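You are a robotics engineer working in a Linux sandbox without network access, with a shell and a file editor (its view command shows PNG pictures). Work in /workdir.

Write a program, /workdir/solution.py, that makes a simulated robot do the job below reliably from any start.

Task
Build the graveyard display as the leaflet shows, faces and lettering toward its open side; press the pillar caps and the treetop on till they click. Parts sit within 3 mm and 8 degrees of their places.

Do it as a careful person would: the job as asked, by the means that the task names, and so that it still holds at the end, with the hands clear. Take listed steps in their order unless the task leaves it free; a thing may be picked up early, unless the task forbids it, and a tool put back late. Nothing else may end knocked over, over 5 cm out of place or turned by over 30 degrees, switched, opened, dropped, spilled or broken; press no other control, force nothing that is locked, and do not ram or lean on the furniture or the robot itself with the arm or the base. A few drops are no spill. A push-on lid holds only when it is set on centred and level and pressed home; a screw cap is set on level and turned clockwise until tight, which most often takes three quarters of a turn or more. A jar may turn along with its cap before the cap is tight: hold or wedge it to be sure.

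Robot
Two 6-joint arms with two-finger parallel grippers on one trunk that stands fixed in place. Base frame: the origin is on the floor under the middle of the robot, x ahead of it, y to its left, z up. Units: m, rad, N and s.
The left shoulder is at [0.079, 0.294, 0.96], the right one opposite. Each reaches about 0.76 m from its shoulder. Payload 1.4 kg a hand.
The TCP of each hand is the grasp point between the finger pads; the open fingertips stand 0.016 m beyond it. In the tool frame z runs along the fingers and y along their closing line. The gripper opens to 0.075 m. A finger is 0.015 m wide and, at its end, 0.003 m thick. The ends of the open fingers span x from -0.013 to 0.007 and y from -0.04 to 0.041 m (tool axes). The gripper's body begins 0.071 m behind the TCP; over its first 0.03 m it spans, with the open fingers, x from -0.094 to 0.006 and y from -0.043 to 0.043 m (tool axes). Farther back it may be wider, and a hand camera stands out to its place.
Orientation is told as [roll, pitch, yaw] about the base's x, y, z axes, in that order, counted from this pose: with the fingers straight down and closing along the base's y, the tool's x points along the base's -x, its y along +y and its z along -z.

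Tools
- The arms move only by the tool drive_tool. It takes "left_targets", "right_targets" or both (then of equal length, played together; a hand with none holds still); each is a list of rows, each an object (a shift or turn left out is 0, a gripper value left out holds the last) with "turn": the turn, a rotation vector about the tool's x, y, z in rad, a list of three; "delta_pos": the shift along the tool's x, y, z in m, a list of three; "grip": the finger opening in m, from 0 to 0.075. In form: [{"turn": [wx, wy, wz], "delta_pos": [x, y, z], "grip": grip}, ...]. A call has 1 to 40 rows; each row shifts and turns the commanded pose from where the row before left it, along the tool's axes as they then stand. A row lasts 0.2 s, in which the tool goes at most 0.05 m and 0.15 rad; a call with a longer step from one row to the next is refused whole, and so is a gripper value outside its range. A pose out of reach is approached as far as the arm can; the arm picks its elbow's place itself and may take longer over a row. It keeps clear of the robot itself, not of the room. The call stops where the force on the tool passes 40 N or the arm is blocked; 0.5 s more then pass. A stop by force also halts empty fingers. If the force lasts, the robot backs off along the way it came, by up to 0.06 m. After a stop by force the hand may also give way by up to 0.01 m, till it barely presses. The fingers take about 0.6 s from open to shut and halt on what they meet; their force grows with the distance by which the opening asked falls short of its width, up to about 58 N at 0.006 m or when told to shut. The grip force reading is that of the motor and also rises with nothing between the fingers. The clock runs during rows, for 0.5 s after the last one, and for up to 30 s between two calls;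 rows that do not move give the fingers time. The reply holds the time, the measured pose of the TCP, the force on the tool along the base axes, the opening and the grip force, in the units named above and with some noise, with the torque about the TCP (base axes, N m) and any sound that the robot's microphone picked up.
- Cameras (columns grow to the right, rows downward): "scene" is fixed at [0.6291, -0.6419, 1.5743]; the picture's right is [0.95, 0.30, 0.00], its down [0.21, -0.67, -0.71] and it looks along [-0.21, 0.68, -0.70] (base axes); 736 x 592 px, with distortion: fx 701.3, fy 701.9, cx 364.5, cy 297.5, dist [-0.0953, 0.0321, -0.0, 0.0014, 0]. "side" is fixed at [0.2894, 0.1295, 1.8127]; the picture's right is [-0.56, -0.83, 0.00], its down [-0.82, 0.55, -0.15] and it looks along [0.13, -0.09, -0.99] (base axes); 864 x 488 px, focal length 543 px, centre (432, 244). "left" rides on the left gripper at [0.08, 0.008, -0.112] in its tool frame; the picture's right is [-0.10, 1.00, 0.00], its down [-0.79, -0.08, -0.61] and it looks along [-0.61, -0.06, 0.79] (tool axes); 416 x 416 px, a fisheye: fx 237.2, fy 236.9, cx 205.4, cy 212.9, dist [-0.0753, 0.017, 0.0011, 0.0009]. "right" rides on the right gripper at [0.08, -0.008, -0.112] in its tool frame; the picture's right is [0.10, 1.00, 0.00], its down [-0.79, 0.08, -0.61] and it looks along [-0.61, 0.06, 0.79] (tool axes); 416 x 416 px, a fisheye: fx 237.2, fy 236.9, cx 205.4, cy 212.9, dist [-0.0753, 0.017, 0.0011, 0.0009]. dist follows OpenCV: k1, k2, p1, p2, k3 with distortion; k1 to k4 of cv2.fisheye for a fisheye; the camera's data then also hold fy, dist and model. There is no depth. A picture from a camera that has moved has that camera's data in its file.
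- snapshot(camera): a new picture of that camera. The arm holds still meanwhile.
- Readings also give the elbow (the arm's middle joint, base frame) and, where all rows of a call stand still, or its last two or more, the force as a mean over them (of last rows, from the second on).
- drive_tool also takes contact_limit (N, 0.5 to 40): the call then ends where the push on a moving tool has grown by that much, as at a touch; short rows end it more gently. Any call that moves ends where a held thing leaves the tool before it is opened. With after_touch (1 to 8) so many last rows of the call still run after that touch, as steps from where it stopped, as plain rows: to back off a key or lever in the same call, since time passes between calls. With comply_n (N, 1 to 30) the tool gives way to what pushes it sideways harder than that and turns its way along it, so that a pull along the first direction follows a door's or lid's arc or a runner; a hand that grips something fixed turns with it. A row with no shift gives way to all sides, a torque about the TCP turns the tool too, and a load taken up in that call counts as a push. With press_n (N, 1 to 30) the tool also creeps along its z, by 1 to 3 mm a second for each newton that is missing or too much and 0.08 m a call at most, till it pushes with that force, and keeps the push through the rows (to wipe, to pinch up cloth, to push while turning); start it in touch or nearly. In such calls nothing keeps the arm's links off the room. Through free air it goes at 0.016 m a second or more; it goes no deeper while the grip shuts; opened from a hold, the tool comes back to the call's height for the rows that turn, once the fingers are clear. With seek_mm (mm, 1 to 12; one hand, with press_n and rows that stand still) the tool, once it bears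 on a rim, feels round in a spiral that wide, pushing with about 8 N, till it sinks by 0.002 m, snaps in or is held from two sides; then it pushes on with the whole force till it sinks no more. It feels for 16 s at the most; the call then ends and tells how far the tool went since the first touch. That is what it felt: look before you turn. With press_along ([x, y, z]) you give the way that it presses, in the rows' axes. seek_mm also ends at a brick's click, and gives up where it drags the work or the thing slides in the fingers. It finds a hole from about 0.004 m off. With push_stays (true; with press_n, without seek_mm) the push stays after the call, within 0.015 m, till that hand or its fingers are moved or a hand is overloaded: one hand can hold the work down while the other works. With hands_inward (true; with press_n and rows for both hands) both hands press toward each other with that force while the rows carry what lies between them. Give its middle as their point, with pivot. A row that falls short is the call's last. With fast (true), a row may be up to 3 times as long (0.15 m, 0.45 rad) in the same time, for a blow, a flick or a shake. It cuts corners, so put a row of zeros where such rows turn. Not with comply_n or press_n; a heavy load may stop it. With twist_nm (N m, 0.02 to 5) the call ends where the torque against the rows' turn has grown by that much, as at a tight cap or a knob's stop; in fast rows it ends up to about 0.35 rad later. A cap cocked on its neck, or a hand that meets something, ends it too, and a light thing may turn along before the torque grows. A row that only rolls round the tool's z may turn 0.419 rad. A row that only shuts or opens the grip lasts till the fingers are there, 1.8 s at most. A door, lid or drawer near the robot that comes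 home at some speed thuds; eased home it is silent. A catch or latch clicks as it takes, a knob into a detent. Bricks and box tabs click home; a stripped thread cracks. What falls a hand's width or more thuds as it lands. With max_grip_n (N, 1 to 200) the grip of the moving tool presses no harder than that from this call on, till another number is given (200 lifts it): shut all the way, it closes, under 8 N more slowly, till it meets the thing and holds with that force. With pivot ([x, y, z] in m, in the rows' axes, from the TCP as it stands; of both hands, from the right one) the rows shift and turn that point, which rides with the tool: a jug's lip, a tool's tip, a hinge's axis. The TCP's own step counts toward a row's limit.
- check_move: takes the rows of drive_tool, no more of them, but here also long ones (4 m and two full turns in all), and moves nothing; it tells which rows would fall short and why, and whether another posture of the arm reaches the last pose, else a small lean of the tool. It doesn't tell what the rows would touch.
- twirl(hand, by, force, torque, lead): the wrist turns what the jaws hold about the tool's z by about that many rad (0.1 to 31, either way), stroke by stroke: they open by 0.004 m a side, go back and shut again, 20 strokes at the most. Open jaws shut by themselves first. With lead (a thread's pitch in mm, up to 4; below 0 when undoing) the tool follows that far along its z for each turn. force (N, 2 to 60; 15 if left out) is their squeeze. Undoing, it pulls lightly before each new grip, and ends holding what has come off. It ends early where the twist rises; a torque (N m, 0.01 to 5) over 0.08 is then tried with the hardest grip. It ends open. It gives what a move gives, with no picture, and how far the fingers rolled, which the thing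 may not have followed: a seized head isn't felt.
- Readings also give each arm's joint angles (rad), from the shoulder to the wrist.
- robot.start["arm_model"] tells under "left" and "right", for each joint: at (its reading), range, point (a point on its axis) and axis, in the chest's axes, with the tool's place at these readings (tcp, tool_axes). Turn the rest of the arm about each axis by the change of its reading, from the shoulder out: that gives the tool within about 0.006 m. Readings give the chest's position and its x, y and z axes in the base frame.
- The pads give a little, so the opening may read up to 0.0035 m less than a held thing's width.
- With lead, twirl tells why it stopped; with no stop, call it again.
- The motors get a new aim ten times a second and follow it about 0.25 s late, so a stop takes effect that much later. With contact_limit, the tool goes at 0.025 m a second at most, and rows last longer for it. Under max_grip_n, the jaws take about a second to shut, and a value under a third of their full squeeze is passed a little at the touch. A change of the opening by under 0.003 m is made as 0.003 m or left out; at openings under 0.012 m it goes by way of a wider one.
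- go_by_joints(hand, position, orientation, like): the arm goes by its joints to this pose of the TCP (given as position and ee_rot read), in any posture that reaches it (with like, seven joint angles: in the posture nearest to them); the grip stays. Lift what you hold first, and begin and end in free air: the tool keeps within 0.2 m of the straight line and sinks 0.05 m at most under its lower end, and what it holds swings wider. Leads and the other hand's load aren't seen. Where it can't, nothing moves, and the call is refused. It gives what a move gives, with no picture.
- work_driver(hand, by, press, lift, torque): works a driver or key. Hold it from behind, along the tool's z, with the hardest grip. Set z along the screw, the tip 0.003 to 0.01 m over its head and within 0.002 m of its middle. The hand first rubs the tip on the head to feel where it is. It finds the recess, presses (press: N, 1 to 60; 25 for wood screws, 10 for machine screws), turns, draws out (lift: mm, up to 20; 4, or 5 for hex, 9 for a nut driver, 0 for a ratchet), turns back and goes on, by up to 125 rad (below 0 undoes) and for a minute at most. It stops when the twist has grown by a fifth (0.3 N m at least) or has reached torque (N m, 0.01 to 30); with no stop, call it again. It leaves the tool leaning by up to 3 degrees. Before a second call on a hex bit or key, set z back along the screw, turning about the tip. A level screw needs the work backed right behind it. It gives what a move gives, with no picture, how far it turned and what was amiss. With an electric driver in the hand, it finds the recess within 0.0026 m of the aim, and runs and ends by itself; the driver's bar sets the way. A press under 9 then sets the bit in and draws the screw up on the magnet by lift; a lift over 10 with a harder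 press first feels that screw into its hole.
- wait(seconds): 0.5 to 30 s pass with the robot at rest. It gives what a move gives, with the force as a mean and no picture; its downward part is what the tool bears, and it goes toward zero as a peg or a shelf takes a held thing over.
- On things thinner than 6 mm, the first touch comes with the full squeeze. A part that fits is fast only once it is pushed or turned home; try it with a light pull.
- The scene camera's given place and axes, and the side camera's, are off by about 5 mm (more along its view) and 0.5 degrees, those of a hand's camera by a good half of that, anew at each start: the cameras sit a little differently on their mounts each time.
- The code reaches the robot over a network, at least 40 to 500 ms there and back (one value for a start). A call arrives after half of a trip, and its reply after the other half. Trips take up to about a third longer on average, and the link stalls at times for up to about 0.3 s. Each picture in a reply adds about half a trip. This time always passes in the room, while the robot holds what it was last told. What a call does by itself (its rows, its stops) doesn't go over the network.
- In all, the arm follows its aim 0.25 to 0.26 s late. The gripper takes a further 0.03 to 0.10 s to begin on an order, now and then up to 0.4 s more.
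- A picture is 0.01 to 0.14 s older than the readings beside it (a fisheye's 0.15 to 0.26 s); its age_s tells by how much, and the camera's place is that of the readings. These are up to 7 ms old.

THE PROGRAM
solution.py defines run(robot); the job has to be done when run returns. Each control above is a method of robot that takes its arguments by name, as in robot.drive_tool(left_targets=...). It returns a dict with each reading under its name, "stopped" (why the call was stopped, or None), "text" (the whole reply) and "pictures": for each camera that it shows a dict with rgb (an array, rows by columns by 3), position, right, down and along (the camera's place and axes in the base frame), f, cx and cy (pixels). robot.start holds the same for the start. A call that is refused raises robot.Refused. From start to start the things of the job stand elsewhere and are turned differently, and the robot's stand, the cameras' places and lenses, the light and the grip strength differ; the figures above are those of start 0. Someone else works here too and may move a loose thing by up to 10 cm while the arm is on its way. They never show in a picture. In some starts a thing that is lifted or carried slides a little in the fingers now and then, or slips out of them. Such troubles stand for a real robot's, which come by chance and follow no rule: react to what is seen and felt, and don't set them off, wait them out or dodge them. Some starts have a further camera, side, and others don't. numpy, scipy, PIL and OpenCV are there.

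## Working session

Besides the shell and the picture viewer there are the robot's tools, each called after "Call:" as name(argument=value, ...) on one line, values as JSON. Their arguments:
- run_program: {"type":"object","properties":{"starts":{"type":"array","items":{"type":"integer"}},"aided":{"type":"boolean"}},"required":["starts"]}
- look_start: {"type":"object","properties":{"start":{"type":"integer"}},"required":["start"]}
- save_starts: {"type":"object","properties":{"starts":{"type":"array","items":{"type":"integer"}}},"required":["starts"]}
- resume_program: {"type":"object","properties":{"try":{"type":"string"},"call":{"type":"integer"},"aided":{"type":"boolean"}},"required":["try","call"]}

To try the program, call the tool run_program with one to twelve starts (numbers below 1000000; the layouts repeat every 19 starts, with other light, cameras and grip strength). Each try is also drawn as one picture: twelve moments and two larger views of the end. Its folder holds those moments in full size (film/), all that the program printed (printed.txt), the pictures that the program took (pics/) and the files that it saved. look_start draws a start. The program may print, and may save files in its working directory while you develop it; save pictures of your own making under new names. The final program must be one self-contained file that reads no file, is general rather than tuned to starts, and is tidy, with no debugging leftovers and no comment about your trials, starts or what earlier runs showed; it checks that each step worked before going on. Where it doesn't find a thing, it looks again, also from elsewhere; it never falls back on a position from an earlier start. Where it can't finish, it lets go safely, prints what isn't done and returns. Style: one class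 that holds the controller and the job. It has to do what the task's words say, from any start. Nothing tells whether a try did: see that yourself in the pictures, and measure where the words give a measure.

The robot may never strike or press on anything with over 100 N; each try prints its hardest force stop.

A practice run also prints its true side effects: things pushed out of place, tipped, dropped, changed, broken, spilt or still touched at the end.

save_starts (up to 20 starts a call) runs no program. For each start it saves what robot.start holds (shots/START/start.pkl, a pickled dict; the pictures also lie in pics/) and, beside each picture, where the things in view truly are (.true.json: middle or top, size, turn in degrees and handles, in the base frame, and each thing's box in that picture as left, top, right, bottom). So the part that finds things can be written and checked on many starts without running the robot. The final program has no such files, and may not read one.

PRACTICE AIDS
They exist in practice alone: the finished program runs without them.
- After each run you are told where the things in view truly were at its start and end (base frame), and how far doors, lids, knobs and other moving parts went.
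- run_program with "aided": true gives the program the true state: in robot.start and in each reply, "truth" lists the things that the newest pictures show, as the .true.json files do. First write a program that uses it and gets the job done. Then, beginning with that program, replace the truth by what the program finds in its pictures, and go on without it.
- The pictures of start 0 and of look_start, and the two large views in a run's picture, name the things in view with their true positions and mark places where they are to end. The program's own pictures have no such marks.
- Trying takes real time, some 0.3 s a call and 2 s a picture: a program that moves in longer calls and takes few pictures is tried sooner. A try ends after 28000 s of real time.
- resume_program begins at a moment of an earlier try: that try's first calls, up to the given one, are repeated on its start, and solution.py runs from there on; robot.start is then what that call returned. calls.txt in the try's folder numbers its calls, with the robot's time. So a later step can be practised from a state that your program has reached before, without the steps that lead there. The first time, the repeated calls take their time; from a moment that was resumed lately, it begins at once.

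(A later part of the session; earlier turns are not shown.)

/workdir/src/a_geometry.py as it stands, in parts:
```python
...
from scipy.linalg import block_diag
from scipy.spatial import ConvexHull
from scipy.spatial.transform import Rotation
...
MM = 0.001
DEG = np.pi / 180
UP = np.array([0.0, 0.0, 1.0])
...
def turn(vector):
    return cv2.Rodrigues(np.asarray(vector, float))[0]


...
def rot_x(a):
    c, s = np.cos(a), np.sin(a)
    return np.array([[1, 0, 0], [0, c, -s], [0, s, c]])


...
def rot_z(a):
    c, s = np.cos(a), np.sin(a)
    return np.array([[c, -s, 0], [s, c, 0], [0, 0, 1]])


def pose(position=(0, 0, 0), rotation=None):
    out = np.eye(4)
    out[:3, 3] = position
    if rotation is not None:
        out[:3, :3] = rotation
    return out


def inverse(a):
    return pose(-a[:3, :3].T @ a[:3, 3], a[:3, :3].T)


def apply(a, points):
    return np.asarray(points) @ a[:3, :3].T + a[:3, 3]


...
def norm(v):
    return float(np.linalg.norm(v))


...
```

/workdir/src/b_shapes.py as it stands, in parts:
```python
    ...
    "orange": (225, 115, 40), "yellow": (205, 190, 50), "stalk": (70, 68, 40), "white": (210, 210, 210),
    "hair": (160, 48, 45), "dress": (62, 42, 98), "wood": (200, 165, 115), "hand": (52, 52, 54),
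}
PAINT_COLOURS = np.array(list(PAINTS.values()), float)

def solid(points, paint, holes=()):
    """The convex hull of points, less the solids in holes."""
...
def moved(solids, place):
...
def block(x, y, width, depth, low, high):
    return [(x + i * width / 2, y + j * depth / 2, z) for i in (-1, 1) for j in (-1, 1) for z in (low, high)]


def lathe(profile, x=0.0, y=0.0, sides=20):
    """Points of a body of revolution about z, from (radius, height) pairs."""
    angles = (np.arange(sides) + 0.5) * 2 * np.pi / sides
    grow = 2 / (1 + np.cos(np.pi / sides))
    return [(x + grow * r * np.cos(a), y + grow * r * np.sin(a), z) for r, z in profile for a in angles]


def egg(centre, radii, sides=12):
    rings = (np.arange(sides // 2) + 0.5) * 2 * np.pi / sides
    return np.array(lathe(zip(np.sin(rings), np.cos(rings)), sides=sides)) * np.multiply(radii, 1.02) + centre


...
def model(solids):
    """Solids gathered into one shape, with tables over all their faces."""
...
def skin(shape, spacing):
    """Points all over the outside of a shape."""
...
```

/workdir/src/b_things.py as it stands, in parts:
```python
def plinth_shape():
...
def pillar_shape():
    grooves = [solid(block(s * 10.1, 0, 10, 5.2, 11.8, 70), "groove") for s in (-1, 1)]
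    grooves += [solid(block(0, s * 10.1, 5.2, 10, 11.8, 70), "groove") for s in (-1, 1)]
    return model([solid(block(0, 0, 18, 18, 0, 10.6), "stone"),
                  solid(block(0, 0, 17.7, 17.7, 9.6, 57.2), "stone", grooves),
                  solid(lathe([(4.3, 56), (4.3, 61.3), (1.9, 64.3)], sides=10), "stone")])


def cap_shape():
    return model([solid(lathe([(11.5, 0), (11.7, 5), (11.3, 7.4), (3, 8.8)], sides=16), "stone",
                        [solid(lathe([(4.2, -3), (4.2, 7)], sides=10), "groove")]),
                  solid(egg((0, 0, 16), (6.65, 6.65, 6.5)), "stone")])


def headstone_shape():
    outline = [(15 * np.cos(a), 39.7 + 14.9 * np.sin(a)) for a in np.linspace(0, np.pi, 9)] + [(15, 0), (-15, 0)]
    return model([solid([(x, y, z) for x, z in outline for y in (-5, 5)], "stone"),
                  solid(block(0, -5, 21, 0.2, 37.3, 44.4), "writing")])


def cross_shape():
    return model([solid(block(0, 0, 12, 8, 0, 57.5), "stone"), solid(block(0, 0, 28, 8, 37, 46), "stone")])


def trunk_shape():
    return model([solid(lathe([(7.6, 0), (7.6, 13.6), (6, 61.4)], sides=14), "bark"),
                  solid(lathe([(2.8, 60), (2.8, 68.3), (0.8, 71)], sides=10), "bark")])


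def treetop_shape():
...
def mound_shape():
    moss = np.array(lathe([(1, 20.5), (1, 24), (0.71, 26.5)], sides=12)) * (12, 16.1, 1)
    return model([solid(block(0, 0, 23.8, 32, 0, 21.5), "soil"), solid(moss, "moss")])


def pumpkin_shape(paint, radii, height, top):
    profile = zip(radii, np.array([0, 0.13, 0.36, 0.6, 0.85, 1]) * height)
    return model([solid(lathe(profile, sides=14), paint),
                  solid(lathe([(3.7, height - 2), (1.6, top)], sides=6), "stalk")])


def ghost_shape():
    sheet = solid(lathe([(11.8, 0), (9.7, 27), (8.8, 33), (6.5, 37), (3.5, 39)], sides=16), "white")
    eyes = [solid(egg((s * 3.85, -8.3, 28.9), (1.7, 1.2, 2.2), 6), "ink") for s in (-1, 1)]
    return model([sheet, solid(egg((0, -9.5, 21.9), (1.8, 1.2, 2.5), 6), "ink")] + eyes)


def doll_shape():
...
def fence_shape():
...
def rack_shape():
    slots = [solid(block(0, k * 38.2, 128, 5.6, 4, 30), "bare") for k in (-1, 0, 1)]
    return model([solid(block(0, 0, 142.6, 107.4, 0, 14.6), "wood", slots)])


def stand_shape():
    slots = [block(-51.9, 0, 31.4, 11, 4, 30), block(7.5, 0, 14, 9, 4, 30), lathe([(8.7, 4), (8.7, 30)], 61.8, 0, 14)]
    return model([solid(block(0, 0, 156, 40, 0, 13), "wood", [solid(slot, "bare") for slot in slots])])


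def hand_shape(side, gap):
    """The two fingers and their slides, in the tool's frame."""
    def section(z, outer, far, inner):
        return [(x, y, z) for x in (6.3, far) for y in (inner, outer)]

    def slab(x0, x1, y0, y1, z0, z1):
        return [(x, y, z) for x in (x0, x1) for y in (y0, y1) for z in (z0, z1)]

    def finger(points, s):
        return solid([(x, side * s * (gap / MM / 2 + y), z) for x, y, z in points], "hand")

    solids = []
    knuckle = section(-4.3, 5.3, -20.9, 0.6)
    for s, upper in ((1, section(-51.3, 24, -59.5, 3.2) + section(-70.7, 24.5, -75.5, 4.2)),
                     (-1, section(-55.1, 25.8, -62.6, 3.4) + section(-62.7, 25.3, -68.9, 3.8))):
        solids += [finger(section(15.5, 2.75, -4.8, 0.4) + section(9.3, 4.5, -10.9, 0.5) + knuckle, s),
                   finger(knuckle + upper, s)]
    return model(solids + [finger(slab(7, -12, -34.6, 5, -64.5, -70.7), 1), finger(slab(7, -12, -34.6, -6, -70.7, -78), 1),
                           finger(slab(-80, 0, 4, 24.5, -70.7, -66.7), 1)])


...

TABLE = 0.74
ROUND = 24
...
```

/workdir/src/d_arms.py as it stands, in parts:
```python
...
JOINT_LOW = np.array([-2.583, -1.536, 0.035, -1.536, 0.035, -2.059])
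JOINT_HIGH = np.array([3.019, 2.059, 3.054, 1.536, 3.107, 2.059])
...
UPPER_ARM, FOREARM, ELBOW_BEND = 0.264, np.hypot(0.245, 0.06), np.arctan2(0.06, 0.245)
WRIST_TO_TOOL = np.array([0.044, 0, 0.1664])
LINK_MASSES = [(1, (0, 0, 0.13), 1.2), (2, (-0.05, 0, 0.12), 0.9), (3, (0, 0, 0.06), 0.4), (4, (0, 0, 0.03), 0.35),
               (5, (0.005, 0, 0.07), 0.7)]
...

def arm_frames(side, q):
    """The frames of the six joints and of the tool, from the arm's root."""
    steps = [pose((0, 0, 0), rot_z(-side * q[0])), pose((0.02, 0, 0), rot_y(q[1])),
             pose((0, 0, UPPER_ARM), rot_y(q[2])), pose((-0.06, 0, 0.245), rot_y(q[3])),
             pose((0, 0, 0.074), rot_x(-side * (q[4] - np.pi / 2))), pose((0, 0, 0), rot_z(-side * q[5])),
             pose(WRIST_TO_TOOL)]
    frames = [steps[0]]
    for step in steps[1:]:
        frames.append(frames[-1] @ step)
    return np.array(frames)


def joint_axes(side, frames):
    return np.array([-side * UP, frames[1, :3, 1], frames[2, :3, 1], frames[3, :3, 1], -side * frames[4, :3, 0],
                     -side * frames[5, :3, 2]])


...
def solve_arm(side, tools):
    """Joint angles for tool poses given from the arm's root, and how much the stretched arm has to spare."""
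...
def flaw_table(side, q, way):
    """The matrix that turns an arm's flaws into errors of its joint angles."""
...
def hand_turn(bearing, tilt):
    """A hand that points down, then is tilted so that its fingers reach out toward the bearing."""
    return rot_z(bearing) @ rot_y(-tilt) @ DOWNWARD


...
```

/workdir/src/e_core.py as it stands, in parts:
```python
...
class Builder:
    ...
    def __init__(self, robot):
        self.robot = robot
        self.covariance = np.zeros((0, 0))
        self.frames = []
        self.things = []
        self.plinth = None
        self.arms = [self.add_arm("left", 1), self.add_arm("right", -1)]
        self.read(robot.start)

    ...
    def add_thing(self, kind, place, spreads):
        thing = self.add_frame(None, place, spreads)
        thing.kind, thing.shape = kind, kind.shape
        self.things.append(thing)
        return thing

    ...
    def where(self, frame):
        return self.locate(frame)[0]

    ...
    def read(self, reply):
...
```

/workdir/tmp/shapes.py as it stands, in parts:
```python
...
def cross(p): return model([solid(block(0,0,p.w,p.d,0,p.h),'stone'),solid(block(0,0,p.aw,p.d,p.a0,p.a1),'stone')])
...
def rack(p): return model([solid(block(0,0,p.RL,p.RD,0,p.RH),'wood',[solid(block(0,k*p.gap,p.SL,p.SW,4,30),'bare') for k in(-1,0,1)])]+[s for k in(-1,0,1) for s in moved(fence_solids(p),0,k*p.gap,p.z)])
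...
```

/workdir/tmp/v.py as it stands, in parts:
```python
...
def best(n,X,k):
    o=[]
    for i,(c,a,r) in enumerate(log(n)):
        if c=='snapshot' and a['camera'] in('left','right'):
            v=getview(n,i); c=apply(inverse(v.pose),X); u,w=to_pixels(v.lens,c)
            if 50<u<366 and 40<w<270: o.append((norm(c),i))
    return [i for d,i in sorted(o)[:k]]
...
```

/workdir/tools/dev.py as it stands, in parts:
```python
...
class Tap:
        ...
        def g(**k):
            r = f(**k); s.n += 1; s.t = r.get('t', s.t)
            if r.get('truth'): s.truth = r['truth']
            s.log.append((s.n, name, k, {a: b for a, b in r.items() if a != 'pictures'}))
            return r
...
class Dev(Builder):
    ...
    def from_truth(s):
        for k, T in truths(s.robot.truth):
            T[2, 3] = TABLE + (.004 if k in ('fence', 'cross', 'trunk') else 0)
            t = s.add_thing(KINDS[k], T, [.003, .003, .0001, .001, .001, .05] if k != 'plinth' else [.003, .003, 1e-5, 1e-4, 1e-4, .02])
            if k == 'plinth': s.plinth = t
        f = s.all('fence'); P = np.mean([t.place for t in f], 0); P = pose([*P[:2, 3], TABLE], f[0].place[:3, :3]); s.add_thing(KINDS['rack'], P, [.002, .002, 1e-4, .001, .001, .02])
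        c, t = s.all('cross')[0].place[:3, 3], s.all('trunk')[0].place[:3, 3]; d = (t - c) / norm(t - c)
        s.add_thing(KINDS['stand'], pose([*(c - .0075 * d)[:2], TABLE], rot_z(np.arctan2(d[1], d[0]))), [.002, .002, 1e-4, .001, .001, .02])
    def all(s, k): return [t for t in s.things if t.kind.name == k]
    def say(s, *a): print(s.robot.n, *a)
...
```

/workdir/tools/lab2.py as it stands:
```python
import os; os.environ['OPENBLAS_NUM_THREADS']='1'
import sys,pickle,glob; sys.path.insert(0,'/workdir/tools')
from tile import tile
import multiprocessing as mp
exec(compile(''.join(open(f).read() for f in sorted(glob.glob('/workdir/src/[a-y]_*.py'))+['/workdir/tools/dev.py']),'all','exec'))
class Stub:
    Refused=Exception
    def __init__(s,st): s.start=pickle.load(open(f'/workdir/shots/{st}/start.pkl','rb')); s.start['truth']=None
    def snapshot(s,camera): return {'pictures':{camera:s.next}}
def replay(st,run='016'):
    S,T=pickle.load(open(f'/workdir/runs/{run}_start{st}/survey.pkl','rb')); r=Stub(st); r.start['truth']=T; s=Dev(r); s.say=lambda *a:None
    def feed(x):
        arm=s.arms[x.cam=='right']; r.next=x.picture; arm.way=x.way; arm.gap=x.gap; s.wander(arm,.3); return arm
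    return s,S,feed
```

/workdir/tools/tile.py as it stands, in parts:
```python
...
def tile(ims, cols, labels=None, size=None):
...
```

View /workdir/tmp/a.png

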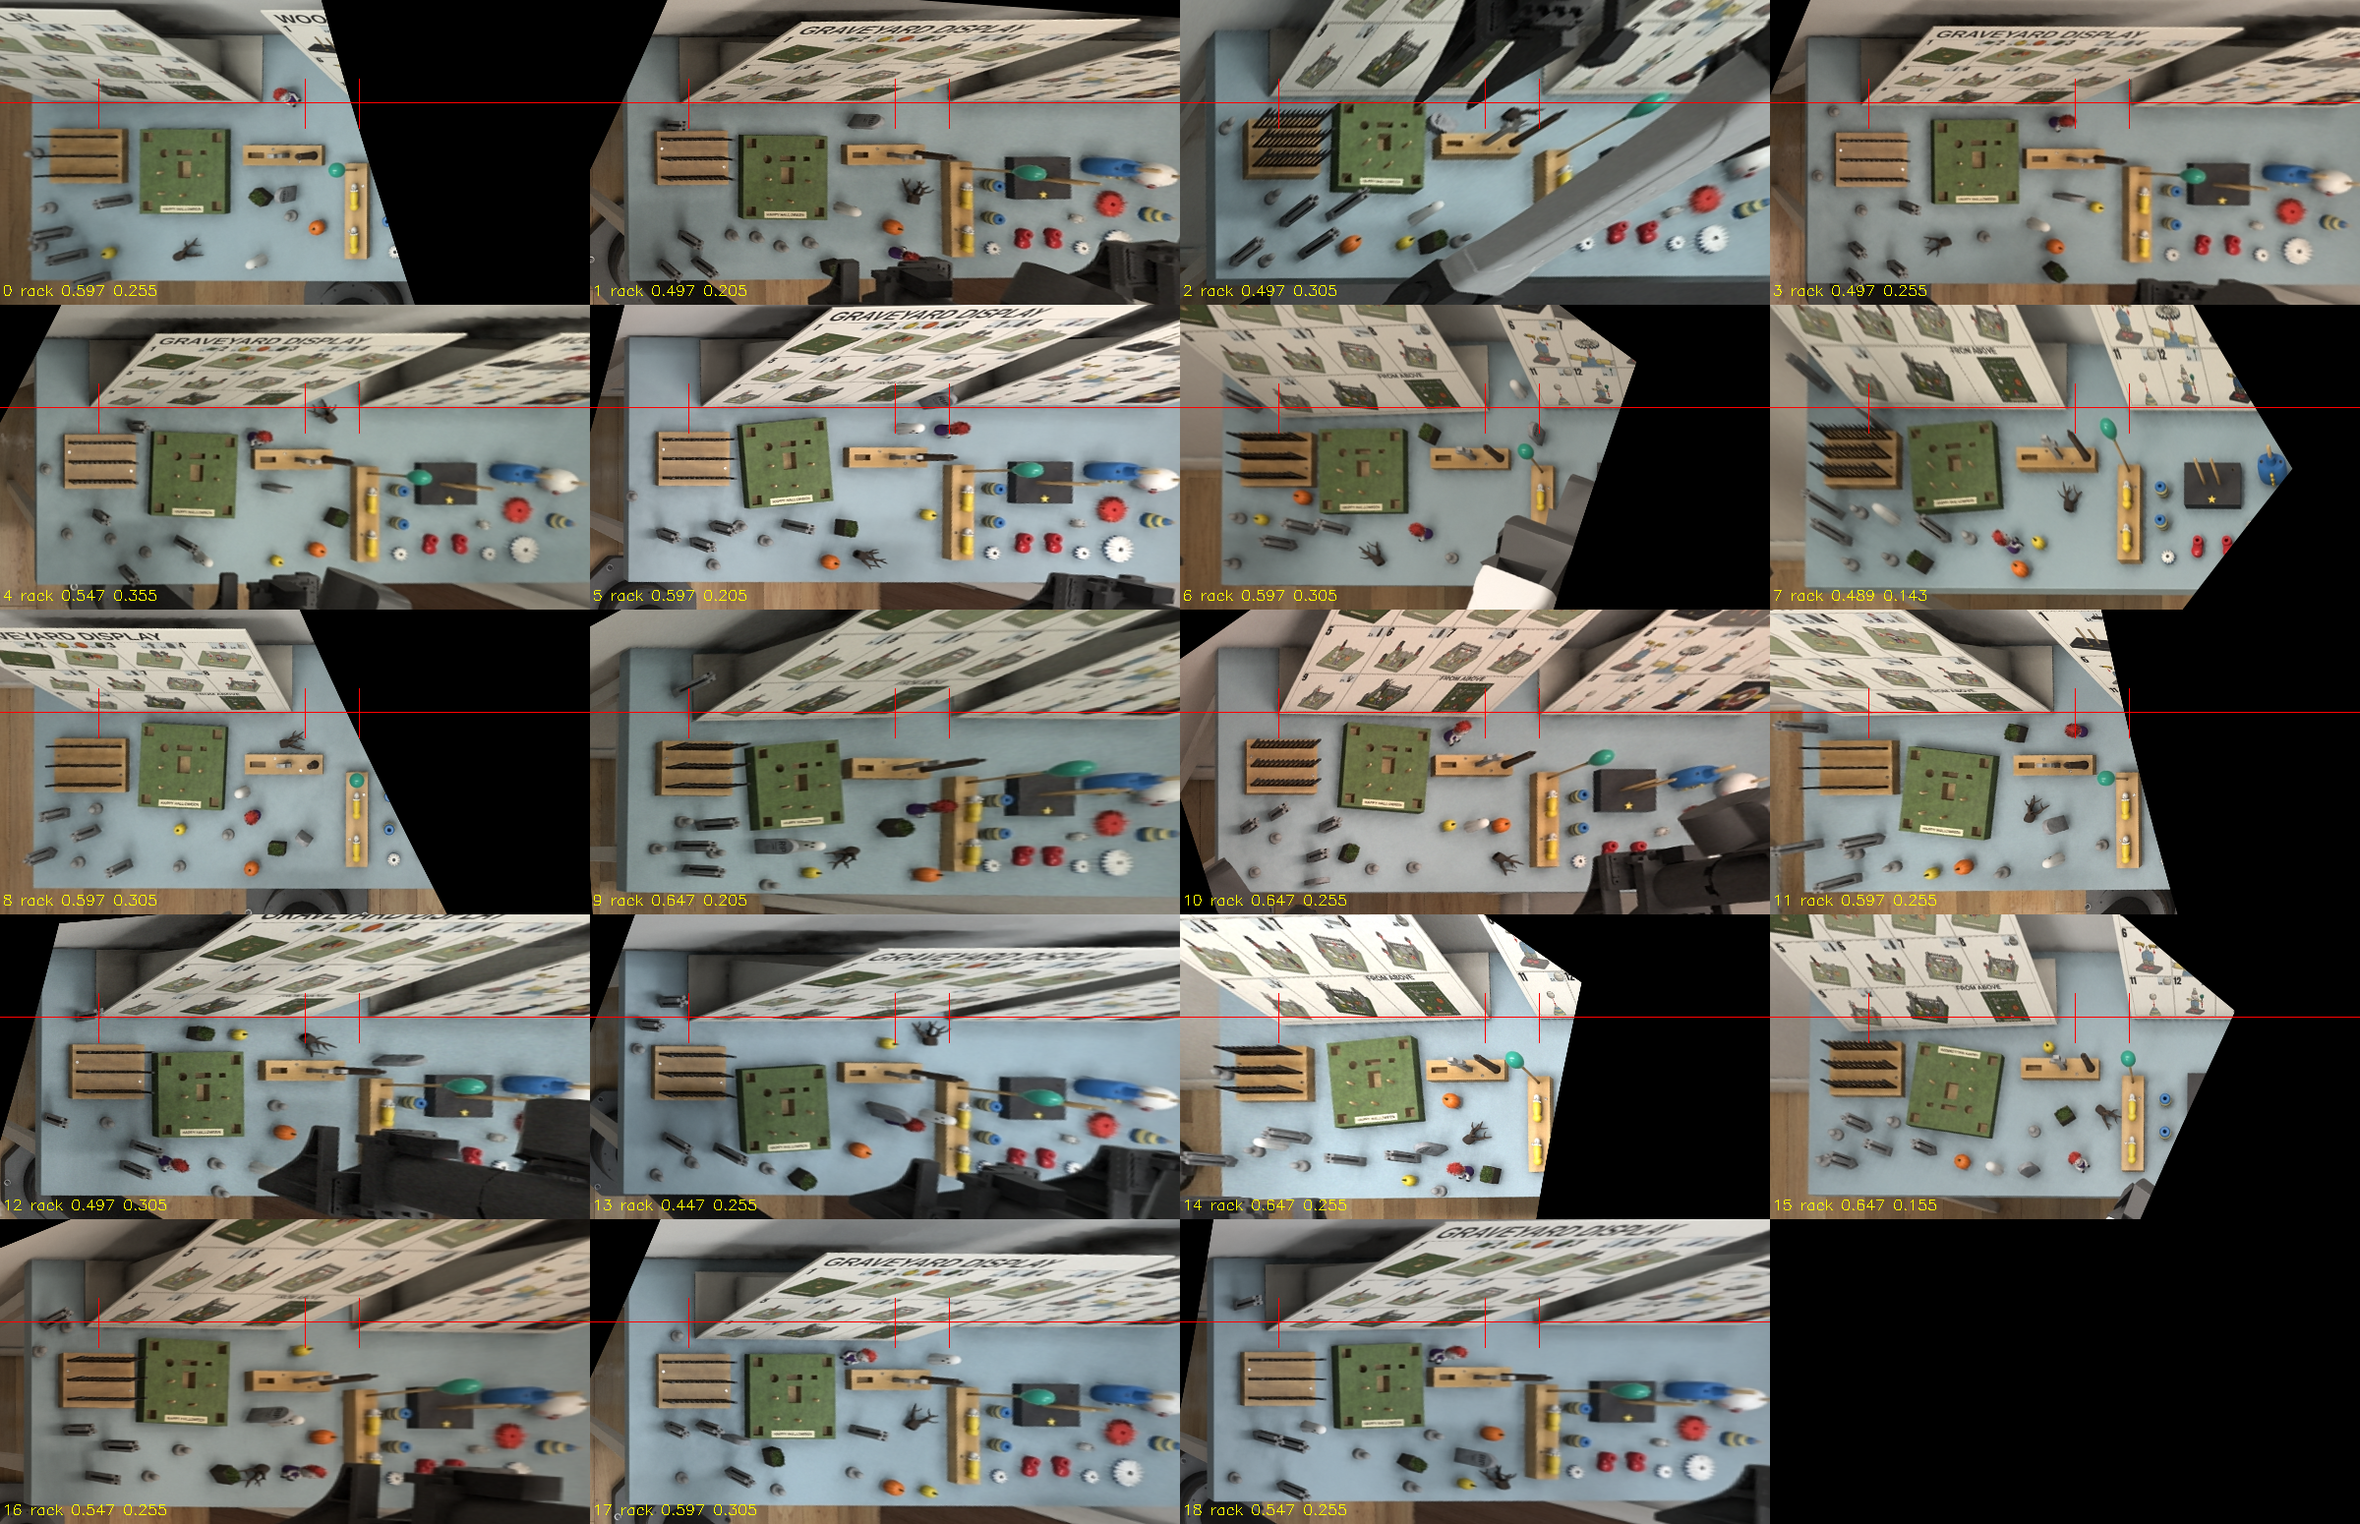

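```bash
cd /workdir
python - <<'EOF'
import re
s=open('src/d_arms.py').read()
old=s[s.index('def arm_frames'):s.index('def joint_axes')]
new='''def arm_frames(side, q):
    """The frames of the six joints and of the tool, from the arm's root, for one or many sets of angles."""
    angles = (np.asarray(q) - [0, 0, 0, 0, np.pi / 2, 0]) * [-side, 1, 1, 1, -side, -side]
    frames = np.broadcast_to(LINKS, angles.shape[:-1] + LINKS.shape).copy()
    joints, i, j = np.arange(6), (JOINT_AXES + 1) % 3, (JOINT_AXES + 2) % 3
    frames[..., joints, i, i] = frames[..., joints, j, j] = np.cos(angles)
    frames[..., joints, j, i], frames[..., joints, i, j] = np.sin(angles), -np.sin(angles)
    for k in range(1, 7):
        frames[..., k, :, :] = frames[..., k - 1, :, :] @ frames[..., k, :, :]
    return frames


'''
s=s.replace(old,new)
s=s.replace("LINK_MASSES =","""LINKS = np.array([pose(offset) for offset in ((0, 0, 0), (0.02, 0, 0), (0, 0, UPPER_ARM), (-0.06, 0, 0.245),
                                              (0, 0, 0.074), (0, 0, 0), WRIST_TO_TOOL)])
JOINT_AXES = np.array([2, 1, 1, 1, 0, 2])
JOINT_STIFFNESS = np.array([80.0, 80.0, 75.0, 10.0, 10.0, 10.0])
LINK_MASSES =""")
open('/tmp/old_arms.py','w').write(old)
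open('src/d_arms.py','w').write(s)
s=open('src/b_things.py').read()
s=s[:s.index('TABLE = 0.74')]
s=s.replace('''def hand_shape''','''def leaflet_shape(x=0.0, y=0.0):
    """A leaning card on its easel, from the middle of its foot."""
    card = [(x + i * 210, y + j + 99 * k, 280 * k) for i in (-1, 1) for j in (0, 3) for k in (0, 1)]
    return model([solid(card, "paper"), solid(block(x, y + 68, 420, 130, 0, 3) + card[1::2], "easel")])


def bench_shape():
    """The table, the wall and the other kit, from the middle of the fence rack."""
    return model([solid(block(500, -2, 1250, 500, -30, 0), "table"), solid(block(500, 455, 2400, 400, -100, 900), "easel"),
                  solid(block(533.5, -102.5, 47, 195, 0, 14), "wood"), solid(block(533, -125, 22, 130, 14, 32), "other"),
                  solid(lathe([(4, 14), (4, 95)], 533, -18, 6), "wood"), solid(egg((533, -18, 106), (19, 19, 23), 8), "other"),
                  solid(block(840, -95, 520, 270, 0, 35), "other"), solid(block(840, -40, 400, 110, 0, 90), "other")]
                 + leaflet_shape(740, 110).solids)


def hand_shape''')
s+='''BEAM = model([solid(block(60, 0, 270, 900, 815, 900), "hand"), solid(lathe([(45, 900), (45, 1900)], 10, 0, 8), "hand")])
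TABLE = 0.74
ROUND = 24
X, Y, Z = np.eye(3)


def make_kind(name, shape, turns, pinches=(), rests=(), rights=0, bulk=None):
    """turns: in how many yaws it looks the same. pinches: middle, yaw of the closing line (None for any) and width.

    rests: what points up when it lies on the table. rights: from what lean, in degrees, it falls upright."""
    return Record(name=name, shape=shape, turns=turns, pinches=pinches, rights=rights, bulk=bulk or shape, grasps=None,
                  rests=[np.array(up) / norm(up) for up in (Z, *rests)], points=skin(bulk or shape, 0.006))


def upright_pinches(heights, yaw, width):
    return [((0, 0, z), yaw, width) for z in heights]


KINDS = {kind.name: kind for kind in [
    make_kind("plinth", plinth_shape(), 1), make_kind("rack", rack_shape(), 2), make_kind("stand", stand_shape(), 1),
    make_kind("leaflet", leaflet_shape(), 1),
    make_kind("yellow pumpkin", pumpkin_shape("yellow", (8.2, 9.8, 11.1, 10.9, 8.7, 5.7), 17, 22.1), ROUND,
              upright_pinches([8], None, 23), [X, (1, 0, -1)], 20),
    make_kind("orange pumpkin", pumpkin_shape("orange", (7, 11.9, 14.4, 14.3, 11.8, 3.5), 22.7, 27.6), ROUND,
              upright_pinches([11], None, 30), [X, (1, 0, -1)], 20),
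    make_kind("mound", mound_shape(), 2, upright_pinches([10, 18.5], 0, 24) + upright_pinches([10, 18.5], 90, 32),
              [X, Y, -Z], 20),
    make_kind("cross", cross_shape(), 2, upright_pinches([26, 41, 51], 90, 8) + upright_pinches([26, 53], 0, 12)
              + upright_pinches([41.5], 0, 28), [Y]),
    make_kind("headstone", headstone_shape(), 1, upright_pinches([28, 42], 90, 10) + upright_pinches([22, 34], 0, 30),
              [X, -X, Y, -Y]),
    make_kind("doll", doll_shape(), 1, upright_pinches([15.5], None, 23), [X, -X, -Y, (0, 1, 0.2)]),
    make_kind("ghost", ghost_shape(), 1, upright_pinches([12, 20], None, 23), [X, -X, Y, -Y]),
    make_kind("trunk", trunk_shape(), ROUND, upright_pinches([26, 40, 54], None, 14), [X]),
    make_kind("pillar", pillar_shape(), 4, upright_pinches([24, 37, 49], 0, 18), [X]),
    make_kind("fence", fence_shape(), 2, [((x, 0, z), 90, 4) for x in (0, -30, 30) for z in (32, 38)], [Y],
              bulk=model([solid(block(0, 0, 125, 4, 0, 44), "iron")])),
    make_kind("cap", cap_shape(), ROUND, upright_pinches([6.3], None, 23.4), [X, (0.9, 0, -0.42)], 30),
    make_kind("treetop", treetop_shape(), 1, upright_pinches([7], None, 17),
              [(-0.06, -0.99, 0.1), (0.89, 0.44, 0.1), (-0.8, 0.6, 0.1)])]}


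def make_seat(name, kind, x, y, z, depth, yaw=0, on=()):
    """A place on the plinth: how deep the part goes in, and the seats whose parts carry it."""
    return Record(name=name, kind=KINDS[kind], place=pose(np.array([x, y, z]) * MM, rot_z(yaw * DEG)),
                  depth=depth * MM, on=on, clicks=kind in ("cap", "treetop"))


CORNERS = {"back left": (-68, 68), "back right": (68, 68), "front left": (-68, -68), "front right": (68, -68)}
SEATS = [make_seat(kind, kind, x, y, z, 11.5) for kind, x, y, z in (
    ("yellow pumpkin", -36, -42, 15), ("orange pumpkin", 42, -6, 15), ("mound", 4, 4, 3.5), ("cross", 42, 38, 3.5),
    ("headstone", 4, 38, 3.5), ("doll", 6, -46, 15), ("ghost", -38, -2, 15), ("trunk", -36, 36, 3.5))]
SEATS += [make_seat(corner + " pillar", "pillar", x, y, 3.5, 11.5) for corner, (x, y) in CORNERS.items()]
SEATS += [make_seat("back fence", "fence", 0, 68, 15.3, 45.5, 0, ("back left pillar", "back right pillar")),
          make_seat("left fence", "fence", -68, 0, 15.3, 45.5, 90, ("front left pillar", "back left pillar")),
          make_seat("right fence", "fence", 68, 0, 15.3, 45.5, 90, ("front right pillar", "back right pillar"))]
SEATS += [make_seat(corner + " cap", "cap", x, y, 60.7, 7.2, 0, (corner + " pillar",)) for corner, (x, y) in CORNERS.items()]
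SEATS += [make_seat("treetop", "treetop", -36, 36, 64.9, 9.6, 0, ("trunk",))]

'''
open('src/b_things.py','w').write(s)
s=open('src/b_shapes.py').read()
s=s.replace('''"hand": (52, 52, 54),
''','''"hand": (52, 52, 54),
    "paper": (215, 215, 208), "easel": (140, 138, 132), "other": (120, 120, 100),
''')
open('src/b_shapes.py','w').write(s)
EOF
cat > src/d_grasps.py <<'EOF'
# ---------------------------------------------------------------- room for the arm

def row_of_balls(start, end, radius, count):
    return np.c_[np.linspace(start, end, count), np.full(count, radius)] * MM


def finger_balls(fine):
    """Balls (x, y, z, radius) that cover the finger on the tool's +y side when the hand is shut."""
    tip, stem = hand_shape(1, 0).solids[:2]
    groups = [(skin(model([tip]), 0.0035 if fine else 0.01), 0), (skin(model([stem]), 0.009 if fine else 0.02), 1.5 * MM)]
    return np.vstack([np.c_[points, np.full(len(points), radius)] for points, radius in groups]
                     + [row_of_balls((-70, y, -67), (-96, y, -67), 6, 4) for y in (8, 20)])


FINGER_BALLS = {fine: finger_balls(fine) for fine in (False, True)}
PALM_BALLS = np.vstack([row_of_balls((-2, y, -81), (-88, y, -81), 12, 6) for y in (-34, -12, 12, 34)]
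                       + [row_of_balls((-44, 0, -100), (-44, 0, -175), 32, 4), row_of_balls((-82, 0, -98), (0, 0, 0), 18, 1)])
LINK_BALLS = [(1, row_of_balls((0, 0, 130), (0, 0, 264), 42, 4)), (2, row_of_balls((-55, 0, 30), (-60, 0, 245), 38, 7)),
              (3, row_of_balls((0, 0, 40), (-62, 0, 68), 43, 2))]


def hand_balls(sides, gap, fine):
    """Balls that cover the hand, with the camera as it sits on the given sides, in the tool's frame."""
    finger = FINGER_BALLS[fine] + [0, gap / 2, 0, 0]
    cameras = [row_of_balls((-10, 0, -112), (75, 8 * side, -121), 8, 9) for side in sides]
    cameras += [row_of_balls((88.5, 9 * side, -123), (0, 0, 0), 17, 1) for side in sides]
    return np.vstack([finger, finger * [1, -1, 1, 1], PALM_BALLS] + cameras)


def carried(places, balls):
    """The middles of the balls for each of many poses, as x, y and z tables."""
    rows = np.moveaxis(places[:, :3], 1, 0).astype(np.float32)
    return rows @ np.c_[balls[:, :3], np.ones(len(balls))].T.astype(np.float32)


def make_obstacle(shape, place, margin=0.0):
    solids = moved(shape.solids, place)
    lows, highs = (np.array([pick(part.corners, 0) for part in solids]) for pick in (np.min, np.max))
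    return Record(solids=solids, lows=lows, highs=highs, margin=margin)


def clearance(middles, radii, obstacles, horizon=0.02):
    """For each row of balls, the least room between them and the obstacles, up to a horizon."""
    room = np.full(middles.shape[1], horizon)
    low, high = (middles - radii).min(2), (middles + radii).max(2)
    for obstacle in obstacles:
        reach = horizon + obstacle.margin
        start, end = obstacle.lows.min(0)[:, None] - reach, obstacle.highs.max(0)[:, None] + reach
        rows = np.flatnonzero(np.all((high > start) & (low < end), 0))
        if not len(rows):
            continue
        near = middles[:, rows]
        row, ball = np.nonzero(np.all((near + radii > start[..., None]) & (near - radii < end[..., None]), 0))
        points = near[:, row, ball]
        gaps = np.full(len(row), reach)
        for part, start, end in zip(obstacle.solids, obstacle.lows, obstacle.highs):
            boxed = np.maximum(start[:, None] - points, points - end[:, None]).max(0) - radii[ball]
            close = np.flatnonzero(boxed < gaps)
            outside = (part.normals @ points[:, close] - part.offsets[:, None]).max(0) - radii[ball[close]]
            gaps[close] = np.minimum(gaps[close], np.maximum(outside, boxed[close]))
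        np.minimum.at(room, rows[row], gaps - obstacle.margin)
    return room


# ---------------------------------------------------------------- grasps

PAD_SPOTS = np.array([(-0.5, 0, 10.5), (-2, 0, 4)]) * MM
OPENING = 9 * MM
STAND_OFF = 45 * MM
FENCE_LEANS = (0, -12, 12, -22, 22, -32, 32, -42, 42)


def grasp_table(kind):
    """All ways to pinch a kind, by family and variant. Any variant of a family leaves the thing held alike."""
    if kind.grasps:
        return kind.grasps
    leans = FENCE_LEANS if kind.name == "fence" else (0,)
    variants = np.array([(2 * np.pi * k / kind.turns, lean * DEG) for k in range(kind.turns) for lean in leans])
    spins = np.array([pose(rotation=rot_z(spin)) for spin in variants[:, 0]])
    families = []
    for middle, yaw, width in kind.pinches:
        yaws = np.arange(0, 360, 15) if yaw is None else np.arange(yaw, yaw + 360, 90 if kind.turns == 4 else 180)
        for closing in yaws[yaws - yaws[0] < 360 / kind.turns]:
            for tilt in np.arange(-180, 180, 10):
                for spot in PAD_SPOTS:
                    attitude = hand_turn((closing - 90) * DEG, tilt * DEG)
                    tools = [pose(np.multiply(middle, MM), rot_x(lean * DEG) @ attitude) @ pose(-spot) for lean in leans]
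                    families.append((tools, width * MM, spot))
    tools = spins @ np.tile([family[0] for family in families], (1, kind.turns, 1, 1))
    widths, spots = (np.array([family[k] for family in families]) for k in (1, 2))
    openings = widths[:, None] + OPENING + 0.024 * np.abs(np.sin(variants[:, 1]))
    costs = np.zeros(openings.shape) + np.abs(variants[:, 1]) / (8 * DEG)
    own = [make_obstacle(kind.bulk, np.eye(4))]
    for width in np.unique(widths):
        rows = np.flatnonzero(widths == width)
        for gap, back, needed in ((width + OPENING, 0, 1.5), (width + OPENING, 0.012, 1.5), (width + OPENING, 0.026, 1.5),
                                  (width, 0, -1.6)):
            balls = hand_balls((-1, 1), gap, True)
            room = clearance(carried(tools[rows, 0] @ pose((0, 0, -back)), balls), balls[:, 3], own, 0.002)
            costs[rows[room < needed * MM]] = np.inf
    kept = np.isfinite(costs[:, 0])
    held = spins @ tools[:, :1]
    costs += 8 * np.abs(held[:, :1, 0, 3] + (held[:, :1, :3, :3] @ spots[:, None, :, None])[..., 0, 0])
    kind.grasps = Record(tools=tools[kept], held=held[kept], openings=openings[kept], costs=costs[kept],
                         widths=widths[kept], spots=spots[kept], leaning=variants[:, 1] != 0)
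    return kind.grasps


def resting(shape, rotation, x, y, floor=TABLE):
    """The pose of a shape that is turned so and lies on a floor with its middle over x, y."""
    middle = rotation @ shape.middle
    return pose((x - middle[0], y - middle[1], floor - (shape.corners @ rotation[2]).min()), rotation)


def turned_up(up):
    """The least turn that makes this direction point up."""
    axis = np.cross(up, UP)
    return turn(np.arccos(np.clip(up[2], -1, 1)) * (axis / norm(axis) if norm(axis) > 1e-6 else X))


EOF
cat > src/f_plan.py <<'EOF'
    # ------------------------------------------------------------ planning

    def obstacles(self, arm, without=()):
        """All that the arm must keep clear of, but for the table's top."""
        out = [make_obstacle(BEAM, np.eye(4), 0.02)]
        if self.rack:
            out.append(make_obstacle(model(bench_shape().solids[1:]), self.where(self.rack), 0.005))
        out += [make_obstacle(thing.kind.bulk, self.where(thing), 0.005 if thing.kind.name == "leaflet" else 0.0)
                for thing in self.things if thing not in without and thing is not arm.held and not thing.lost]
        for other in self.arms:
            if other is not arm:
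                middles, radii = self.arm_balls(other, self.posture(other)[None], other.gap, False)
                corners = middles[:, 0].T[:, None] + radii[:, None, None] * np.vstack([np.eye(3), -np.eye(3)])
                out.append(make_obstacle(model([solid(corners.reshape(-1, 3) / MM, "hand")]), np.eye(4), 0.04))
        return out

    @staticmethod
    def posture(arm):
        return arm.angles + flaw_table(arm.side, arm.angles, arm.way) @ arm.flaws

    @staticmethod
    def arm_balls(arm, postures, gap, fine, load=None):
        frames = arm.root.place @ arm_frames(arm.side, postures)
        groups = LINK_BALLS + [(6, hand_balls([arm.side], gap, fine))]
        if load is not None:
            groups.append((6, np.c_[load, np.zeros(len(load))]))
        return (np.concatenate([carried(frames[:, link], balls) for link, balls in groups], 2),
                np.concatenate([balls[:, 3] for _, balls in groups]).astype(np.float32))

    def room_for(self, arm, postures, gap, obstacles, fine=True, load=None, horizon=0.012):
        """The room that the arm has in each posture. The fingertips may come closer to the table than to things."""
        middles, radii = self.arm_balls(arm, postures, gap, fine, load)
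        over_table = (middles[2] - radii - TABLE + np.where(radii > 0, 0, 4 * MM * fine)).min(1)
        return np.minimum(over_table, clearance(middles, radii, obstacles, horizon))

    @staticmethod
    def strain(arm, tools):
        """Postures for tool poses, and a cost that grows without bound toward the ends of the arm's range."""
        postures, spare = solve_arm(arm.side, inverse(arm.root.place) @ tools)
        margin = np.minimum(postures - JOINT_LOW - np.maximum(arm.flaws[6:12], 0),
                            JOINT_HIGH - postures + np.minimum(arm.flaws[6:12], 0)).min(-1)
        with np.errstate(divide="ignore"):
            cost = 0.05 / np.maximum(margin - 0.03, 0) + 0.08 / np.sqrt(np.maximum(spare - 0.5 * MM, 0))
        return postures, cost

    def make_station(self, grasps, place, care=1.0, extra=0.0, source=False):
        """A pose at which a thing is taken up or put down, with hopeful costs of all grasps of both arms there."""
        tools = place @ grasps.tools
        hopeful = (np.abs((place @ grasps.held)[..., 2, 1]) < 0.3) & (tools[..., 2, 2] < -0.15) & (source | ~grasps.leaning)
        tools = tools[hopeful]
        lowest = np.min([tools[:, 2] @ point - radius for point, radius in (
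            ((0.0885, 0, -0.123, 1), 0.02), ((-0.097, 0, -0.065, 1), 0.008), ((0, 0, 0.015, 1), 0))], 0)
        shared = (grasps.costs[hopeful] + extra + care * 2.5 * (1 + tools[:, 2, 2]) + np.where(lowest < TABLE, np.inf, 0)
                  + 12 * np.abs((place @ grasps.held)[..., 2, 1][hopeful]))
        costs = np.full((2,) + hopeful.shape, np.inf, np.float32)
        for row, arm in zip(costs, self.arms):
            row[hopeful] = shared + care * self.strain(arm, tools)[1]
        return Record(place=place, costs=costs, checked=np.isinf(costs), best=costs.min(2), settles=None)

    def check_station(self, station, grasps, index, beyond, obstacles):
        """Replace the most promising hopeful costs of one arm at a station by true ones."""
        arm = self.arms[index]
        promise = np.where(station.checked[index], np.inf, station.costs[index] + beyond[:, None]).ravel()
        chosen = np.argsort(promise)[:40]
        families, variants = np.unravel_index(chosen[np.isfinite(promise[chosen])], grasps.costs.shape)
        for opening in np.unique(grasps.openings[families, variants]):
            at = tuple(k[grasps.openings[families, variants] == opening] for k in (families, variants))
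            tools = station.place @ grasps.tools[at]
            ways = [tools] + [way for k in (0.4, 1) for way in (tools @ pose(-Z * k * STAND_OFF), pose(Z * k * STAND_OFF) @ tools)]
            postures, strain = self.strain(arm, np.array(ways))
            room = self.room_for(arm, postures.reshape(-1, 6), opening, obstacles).reshape(len(ways), -1).min(0)
            with np.errstate(divide="ignore"):
                station.costs[index][at] += 3 * MM / np.maximum(room - 0.7 * MM, 0) - 0.26 + 0.2 * (strain.max(0) - strain[0])
            station.checked[index][at] = True
        station.best = station.costs.min(2)

    def free_spots(self, thing, obstacles):
        """Roomy spots on the table: one near each arm and one between them."""
        grid = np.stack(np.meshgrid(np.arange(-0.08, 0.48, 0.01), np.arange(-0.205, 0.05, 0.01), [0.008]), -1)
        points = apply(self.where(self.rack), grid.reshape(-1, 3))
        room = clearance(points.T[..., None], np.zeros(1), obstacles + self.reserved, 0.07) - thing.shape.radius
        spots = []
        for wish in ((0.42, 0.2), (0.42, -0.2), (0.38, 0.0)):
            score = np.where(room > 0.008, room - 0.2 * np.linalg.norm(points[:, :2] - wish, axis=1), -np.inf)
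            for spot in spots:
                score[np.linalg.norm(points[:, :2] - spot, axis=1) < 0.05] = -np.inf
            if np.isfinite(score.max()):
                spots.append(points[score.argmax(), :2])
        return spots

    def stopovers(self, thing, grasps, obstacles):
        """Stations on the table where the thing can be set down and taken anew."""
        kind, stations = thing.kind, []
        now = self.where(thing)[2, :3]
        ups = [] if kind.name == "fence" else [Z, now] if now[2] < 0.9 and thing.parent is None else [Z]
        if now[2] < -0.5 or thing.parent in self.arms:
            ups += kind.rests[1:] if ups else []
        for x, y in self.free_spots(thing, obstacles):
            for up in ups:
                for yaw in np.arange(0, 360 / kind.turns if up is Z else 360, 30) * DEG:
                    stations.append(self.make_station(grasps, resting(thing.shape, rot_z(yaw) @ turned_up(up), x, y), 0.5))
                if up is Z and now[2] < 0.5 and kind.rights:
                    upright = stations[-1]
                    for yaw in np.arange(0, 360, 30) * DEG:
                        for lean in np.array([X, Y][:1 if kind.turns == ROUND else 2]) * kind.rights * DEG:
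                            stations.append(self.make_station(grasps, resting(thing.shape, rot_z(yaw) @ turn(lean), x, y), 0.5, 1.0))
                            stations[-1].settles = upright
        return stations

    def plan(self, thing, goals, direct=True, grasps=None):
        """The first move of the cheapest way to bring a thing to one of the goal poses, or None."""
        grasps = grasps or grasp_table(thing.kind)
        obstacles = [self.obstacles(arm, [thing]) for arm in self.arms]
        source = self.make_station(grasps, self.where(thing), 0.5, source=True)
        ends = [self.make_station(grasps, goal) for goal in goals]
        move = self.cheapest(grasps, source, [], ends, True, obstacles) if direct else None
        if move is None or move.cost > 7:
            stops = self.stopovers(thing, grasps, obstacles[0][:-1])
            move = self.cheapest(grasps, source, stops, ends, direct, obstacles) or move
        return move

    def cheapest(self, grasps, source, stops, ends, direct, obstacles):
        for _ in range(60):
            layers = [(ends, np.zeros(len(ends)))]
            onward = [np.min([end.best for end in ends], 0)]
            for _ in range(3 if stops else 0):
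                layers.append((stops, np.array([((stop.settles or stop).best + onward[-1]).min() + 2 for stop in stops])))
                onward.append(np.min([stop.best + value for stop, value in zip(*layers[-1])], 0))
            totals = [(source.best + cost).min() if direct or level else np.inf for level, cost in enumerate(onward)]
            if not np.isfinite(min(totals)):
                return None
            station, moves, sure = source, [], True
            for level in range(int(np.argmin(totals)), -1, -1):
                index, family = np.unravel_index((station.best + onward[level]).argmin(), station.best.shape)
                stations, values = layers[level]
                target = stations[np.argmin([other.best[index, family] for other in stations] + values)]
                taking, putting = (s.costs[index, family].argmin() for s in (station, target))
                moves.append(Record(arm=self.arms[index], cost=min(totals), final=level == 0, width=grasps.widths[family],
                                    spot=grasps.spots[family], grasp=grasps.tools[family, taking],
                                    held=grasps.held[family, taking], opening=grasps.openings[family, taking],
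                                    leaning=grasps.leaning[taking], goal=target.place,
                                    tool=target.place @ grasps.tools[family, putting]))
                for one, variant, beyond in ((station, taking, onward[level]), (target, putting, station.best)):
                    if not one.checked[index, family, variant]:
                        sure = False
                        self.check_station(one, grasps, index, beyond[index], obstacles[index])
                station = target.settles or target
            if sure:
                return moves[0]
        return None

    def route(self, arm, goal, gap):
        """Postures that lead to the goal posture clear of everything, or None."""
        obstacles, start = self.obstacles(arm), self.posture(arm)
        load = apply(arm.held.place, arm.held.kind.points) if arm.held else None
        weights = np.array([0.5, 0.5, 0.4, 0.25, 0.2, 0.08])

        def room(postures):
            return self.room_for(arm, postures, gap, obstacles, False, load, 0.03)

        share, lift, fold = self.chance.random((3, 90, 1))
        share = np.clip(2 * share - 0.5, 0, 1)
        nodes = (start + share * (goal - start) + lift ** 2 * [0, -0.9, 0, 0, 0, 0]
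                 + (1.3 * fold - 0.3) * lift * [0, -0.4, 0.9, -0.6, 0, 0])
        nodes[60:] += self.chance.normal(size=(30, 6)) * [0.2, 0.1, 0.1, 0.3, 0.3, 0.4]
        nodes = np.clip(nodes, JOINT_LOW + 0.12, JOINT_HIGH - 0.12)
        nodes = np.vstack([start, goal, nodes[room(nodes) > 0.02]])
        at_ends = room(nodes[:2])
        lengths = np.linalg.norm((nodes[:, None] - nodes) * weights, axis=-1)
        costs, checked = lengths + 0.04, set()
        for _ in range(150):
            total, before = shortest_path(costs, indices=1, return_predecessors=True)
            if total[0] > 100:
                return None
            path = [0]
            while path[-1] != 1:
                path.append(before[path[-1]])
            legs = [leg for leg in zip(path, path[1:]) if leg not in checked]
            if not legs:
                return nodes[path]
            for a, b in legs:
                postures = np.linspace(nodes[a], nodes[b], int(lengths[a, b] / 0.012) + 2)
                from_ends = np.linalg.norm((postures[:, None] - nodes[:2]) * weights, axis=-1)
                wanted = np.minimum(0.028, (at_ends + 0.35 * from_ends).min(1))
                lack = np.max(wanted - room(postures))
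                costs[a, b] = costs[b, a] = costs[a, b] + (1000 if lack > max(0.3 * at_ends.min(), 0.002) + 0.003 else 15 * max(lack, 0))
                checked |= {(a, b), (b, a)}
        return None

EOF
sed -i 's/^from scipy.spatial import ConvexHull/from scipy.sparse.csgraph import shortest_path\nfrom scipy.spatial import ConvexHull/' src/a_geometry.py
python - <<'EOF'
s=open('/workdir/src/e_core.py').read()
s=s.replace("        self.plinth = None\n","        self.plinth = self.rack = None\n        self.seated = {}\n        self.reserved = []\n        self.chance = np.random.default_rng(0)\n")
s=s.replace("        thing.kind, thing.shape = kind, kind.shape\n","        thing.kind, thing.shape, thing.lost = kind, kind.shape, False\n")
open('/workdir/src/e_core.py','w').write(s)
s=open('/workdir/tools/dev.py').read()
s=s.replace("s.add_thing(KINDS['rack'], P,","s.rack = s.add_thing(KINDS['rack'], P,")
s=s.replace("    def all(s, k)","        s.add_thing(KINDS['leaflet'], P @ pose((.2, .105, 0)), [.02, .01, 1e-4, .001, .001, .03])\n    def all(s, k)")
open('/workdir/tools/dev.py','w').write(s)
EOF
cat > tmp/t29.py <<'EOF'
exec(open('/workdir/tools/lab2.py').read())
import json
new=arm_frames; exec(open('/tmp/old_arms.py').read()); q=np.random.rand(6); print(np.abs(new(-1,q)-arm_frames(-1,q)).max(),np.abs(new(1,[q,q])[1]-arm_frames(1,q)).max()); arm_frames=new
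for k in KINDS.values():
    if k.pinches: t=time.time(); g=grasp_table(k); print(k.name,g.costs.shape,len(k.points),round(time.time()-t,2))
print(len(FINGER_BALLS[0]),len(FINGER_BALLS[1]))
EOF
python tmp/t29.py
```

```text
0.0 0.0
yellow pumpkin (72, 24) 60 0.01
orange pumpkin (72, 24) 84 0.01
mound (288, 2) 145 0.02
cross (310, 2) 110 0.03
headstone (576, 1) 142 0.05
doll (247, 1) 173 0.57
ghost (3456, 1) 107 0.58
trunk (216, 24) 92 0.02
pillar (216, 4) 133 0.02
fence (362, 18) 168 0.07
cap (72, 24) 60 0.01
treetop (1015, 1) 102 1.01
56 275
```

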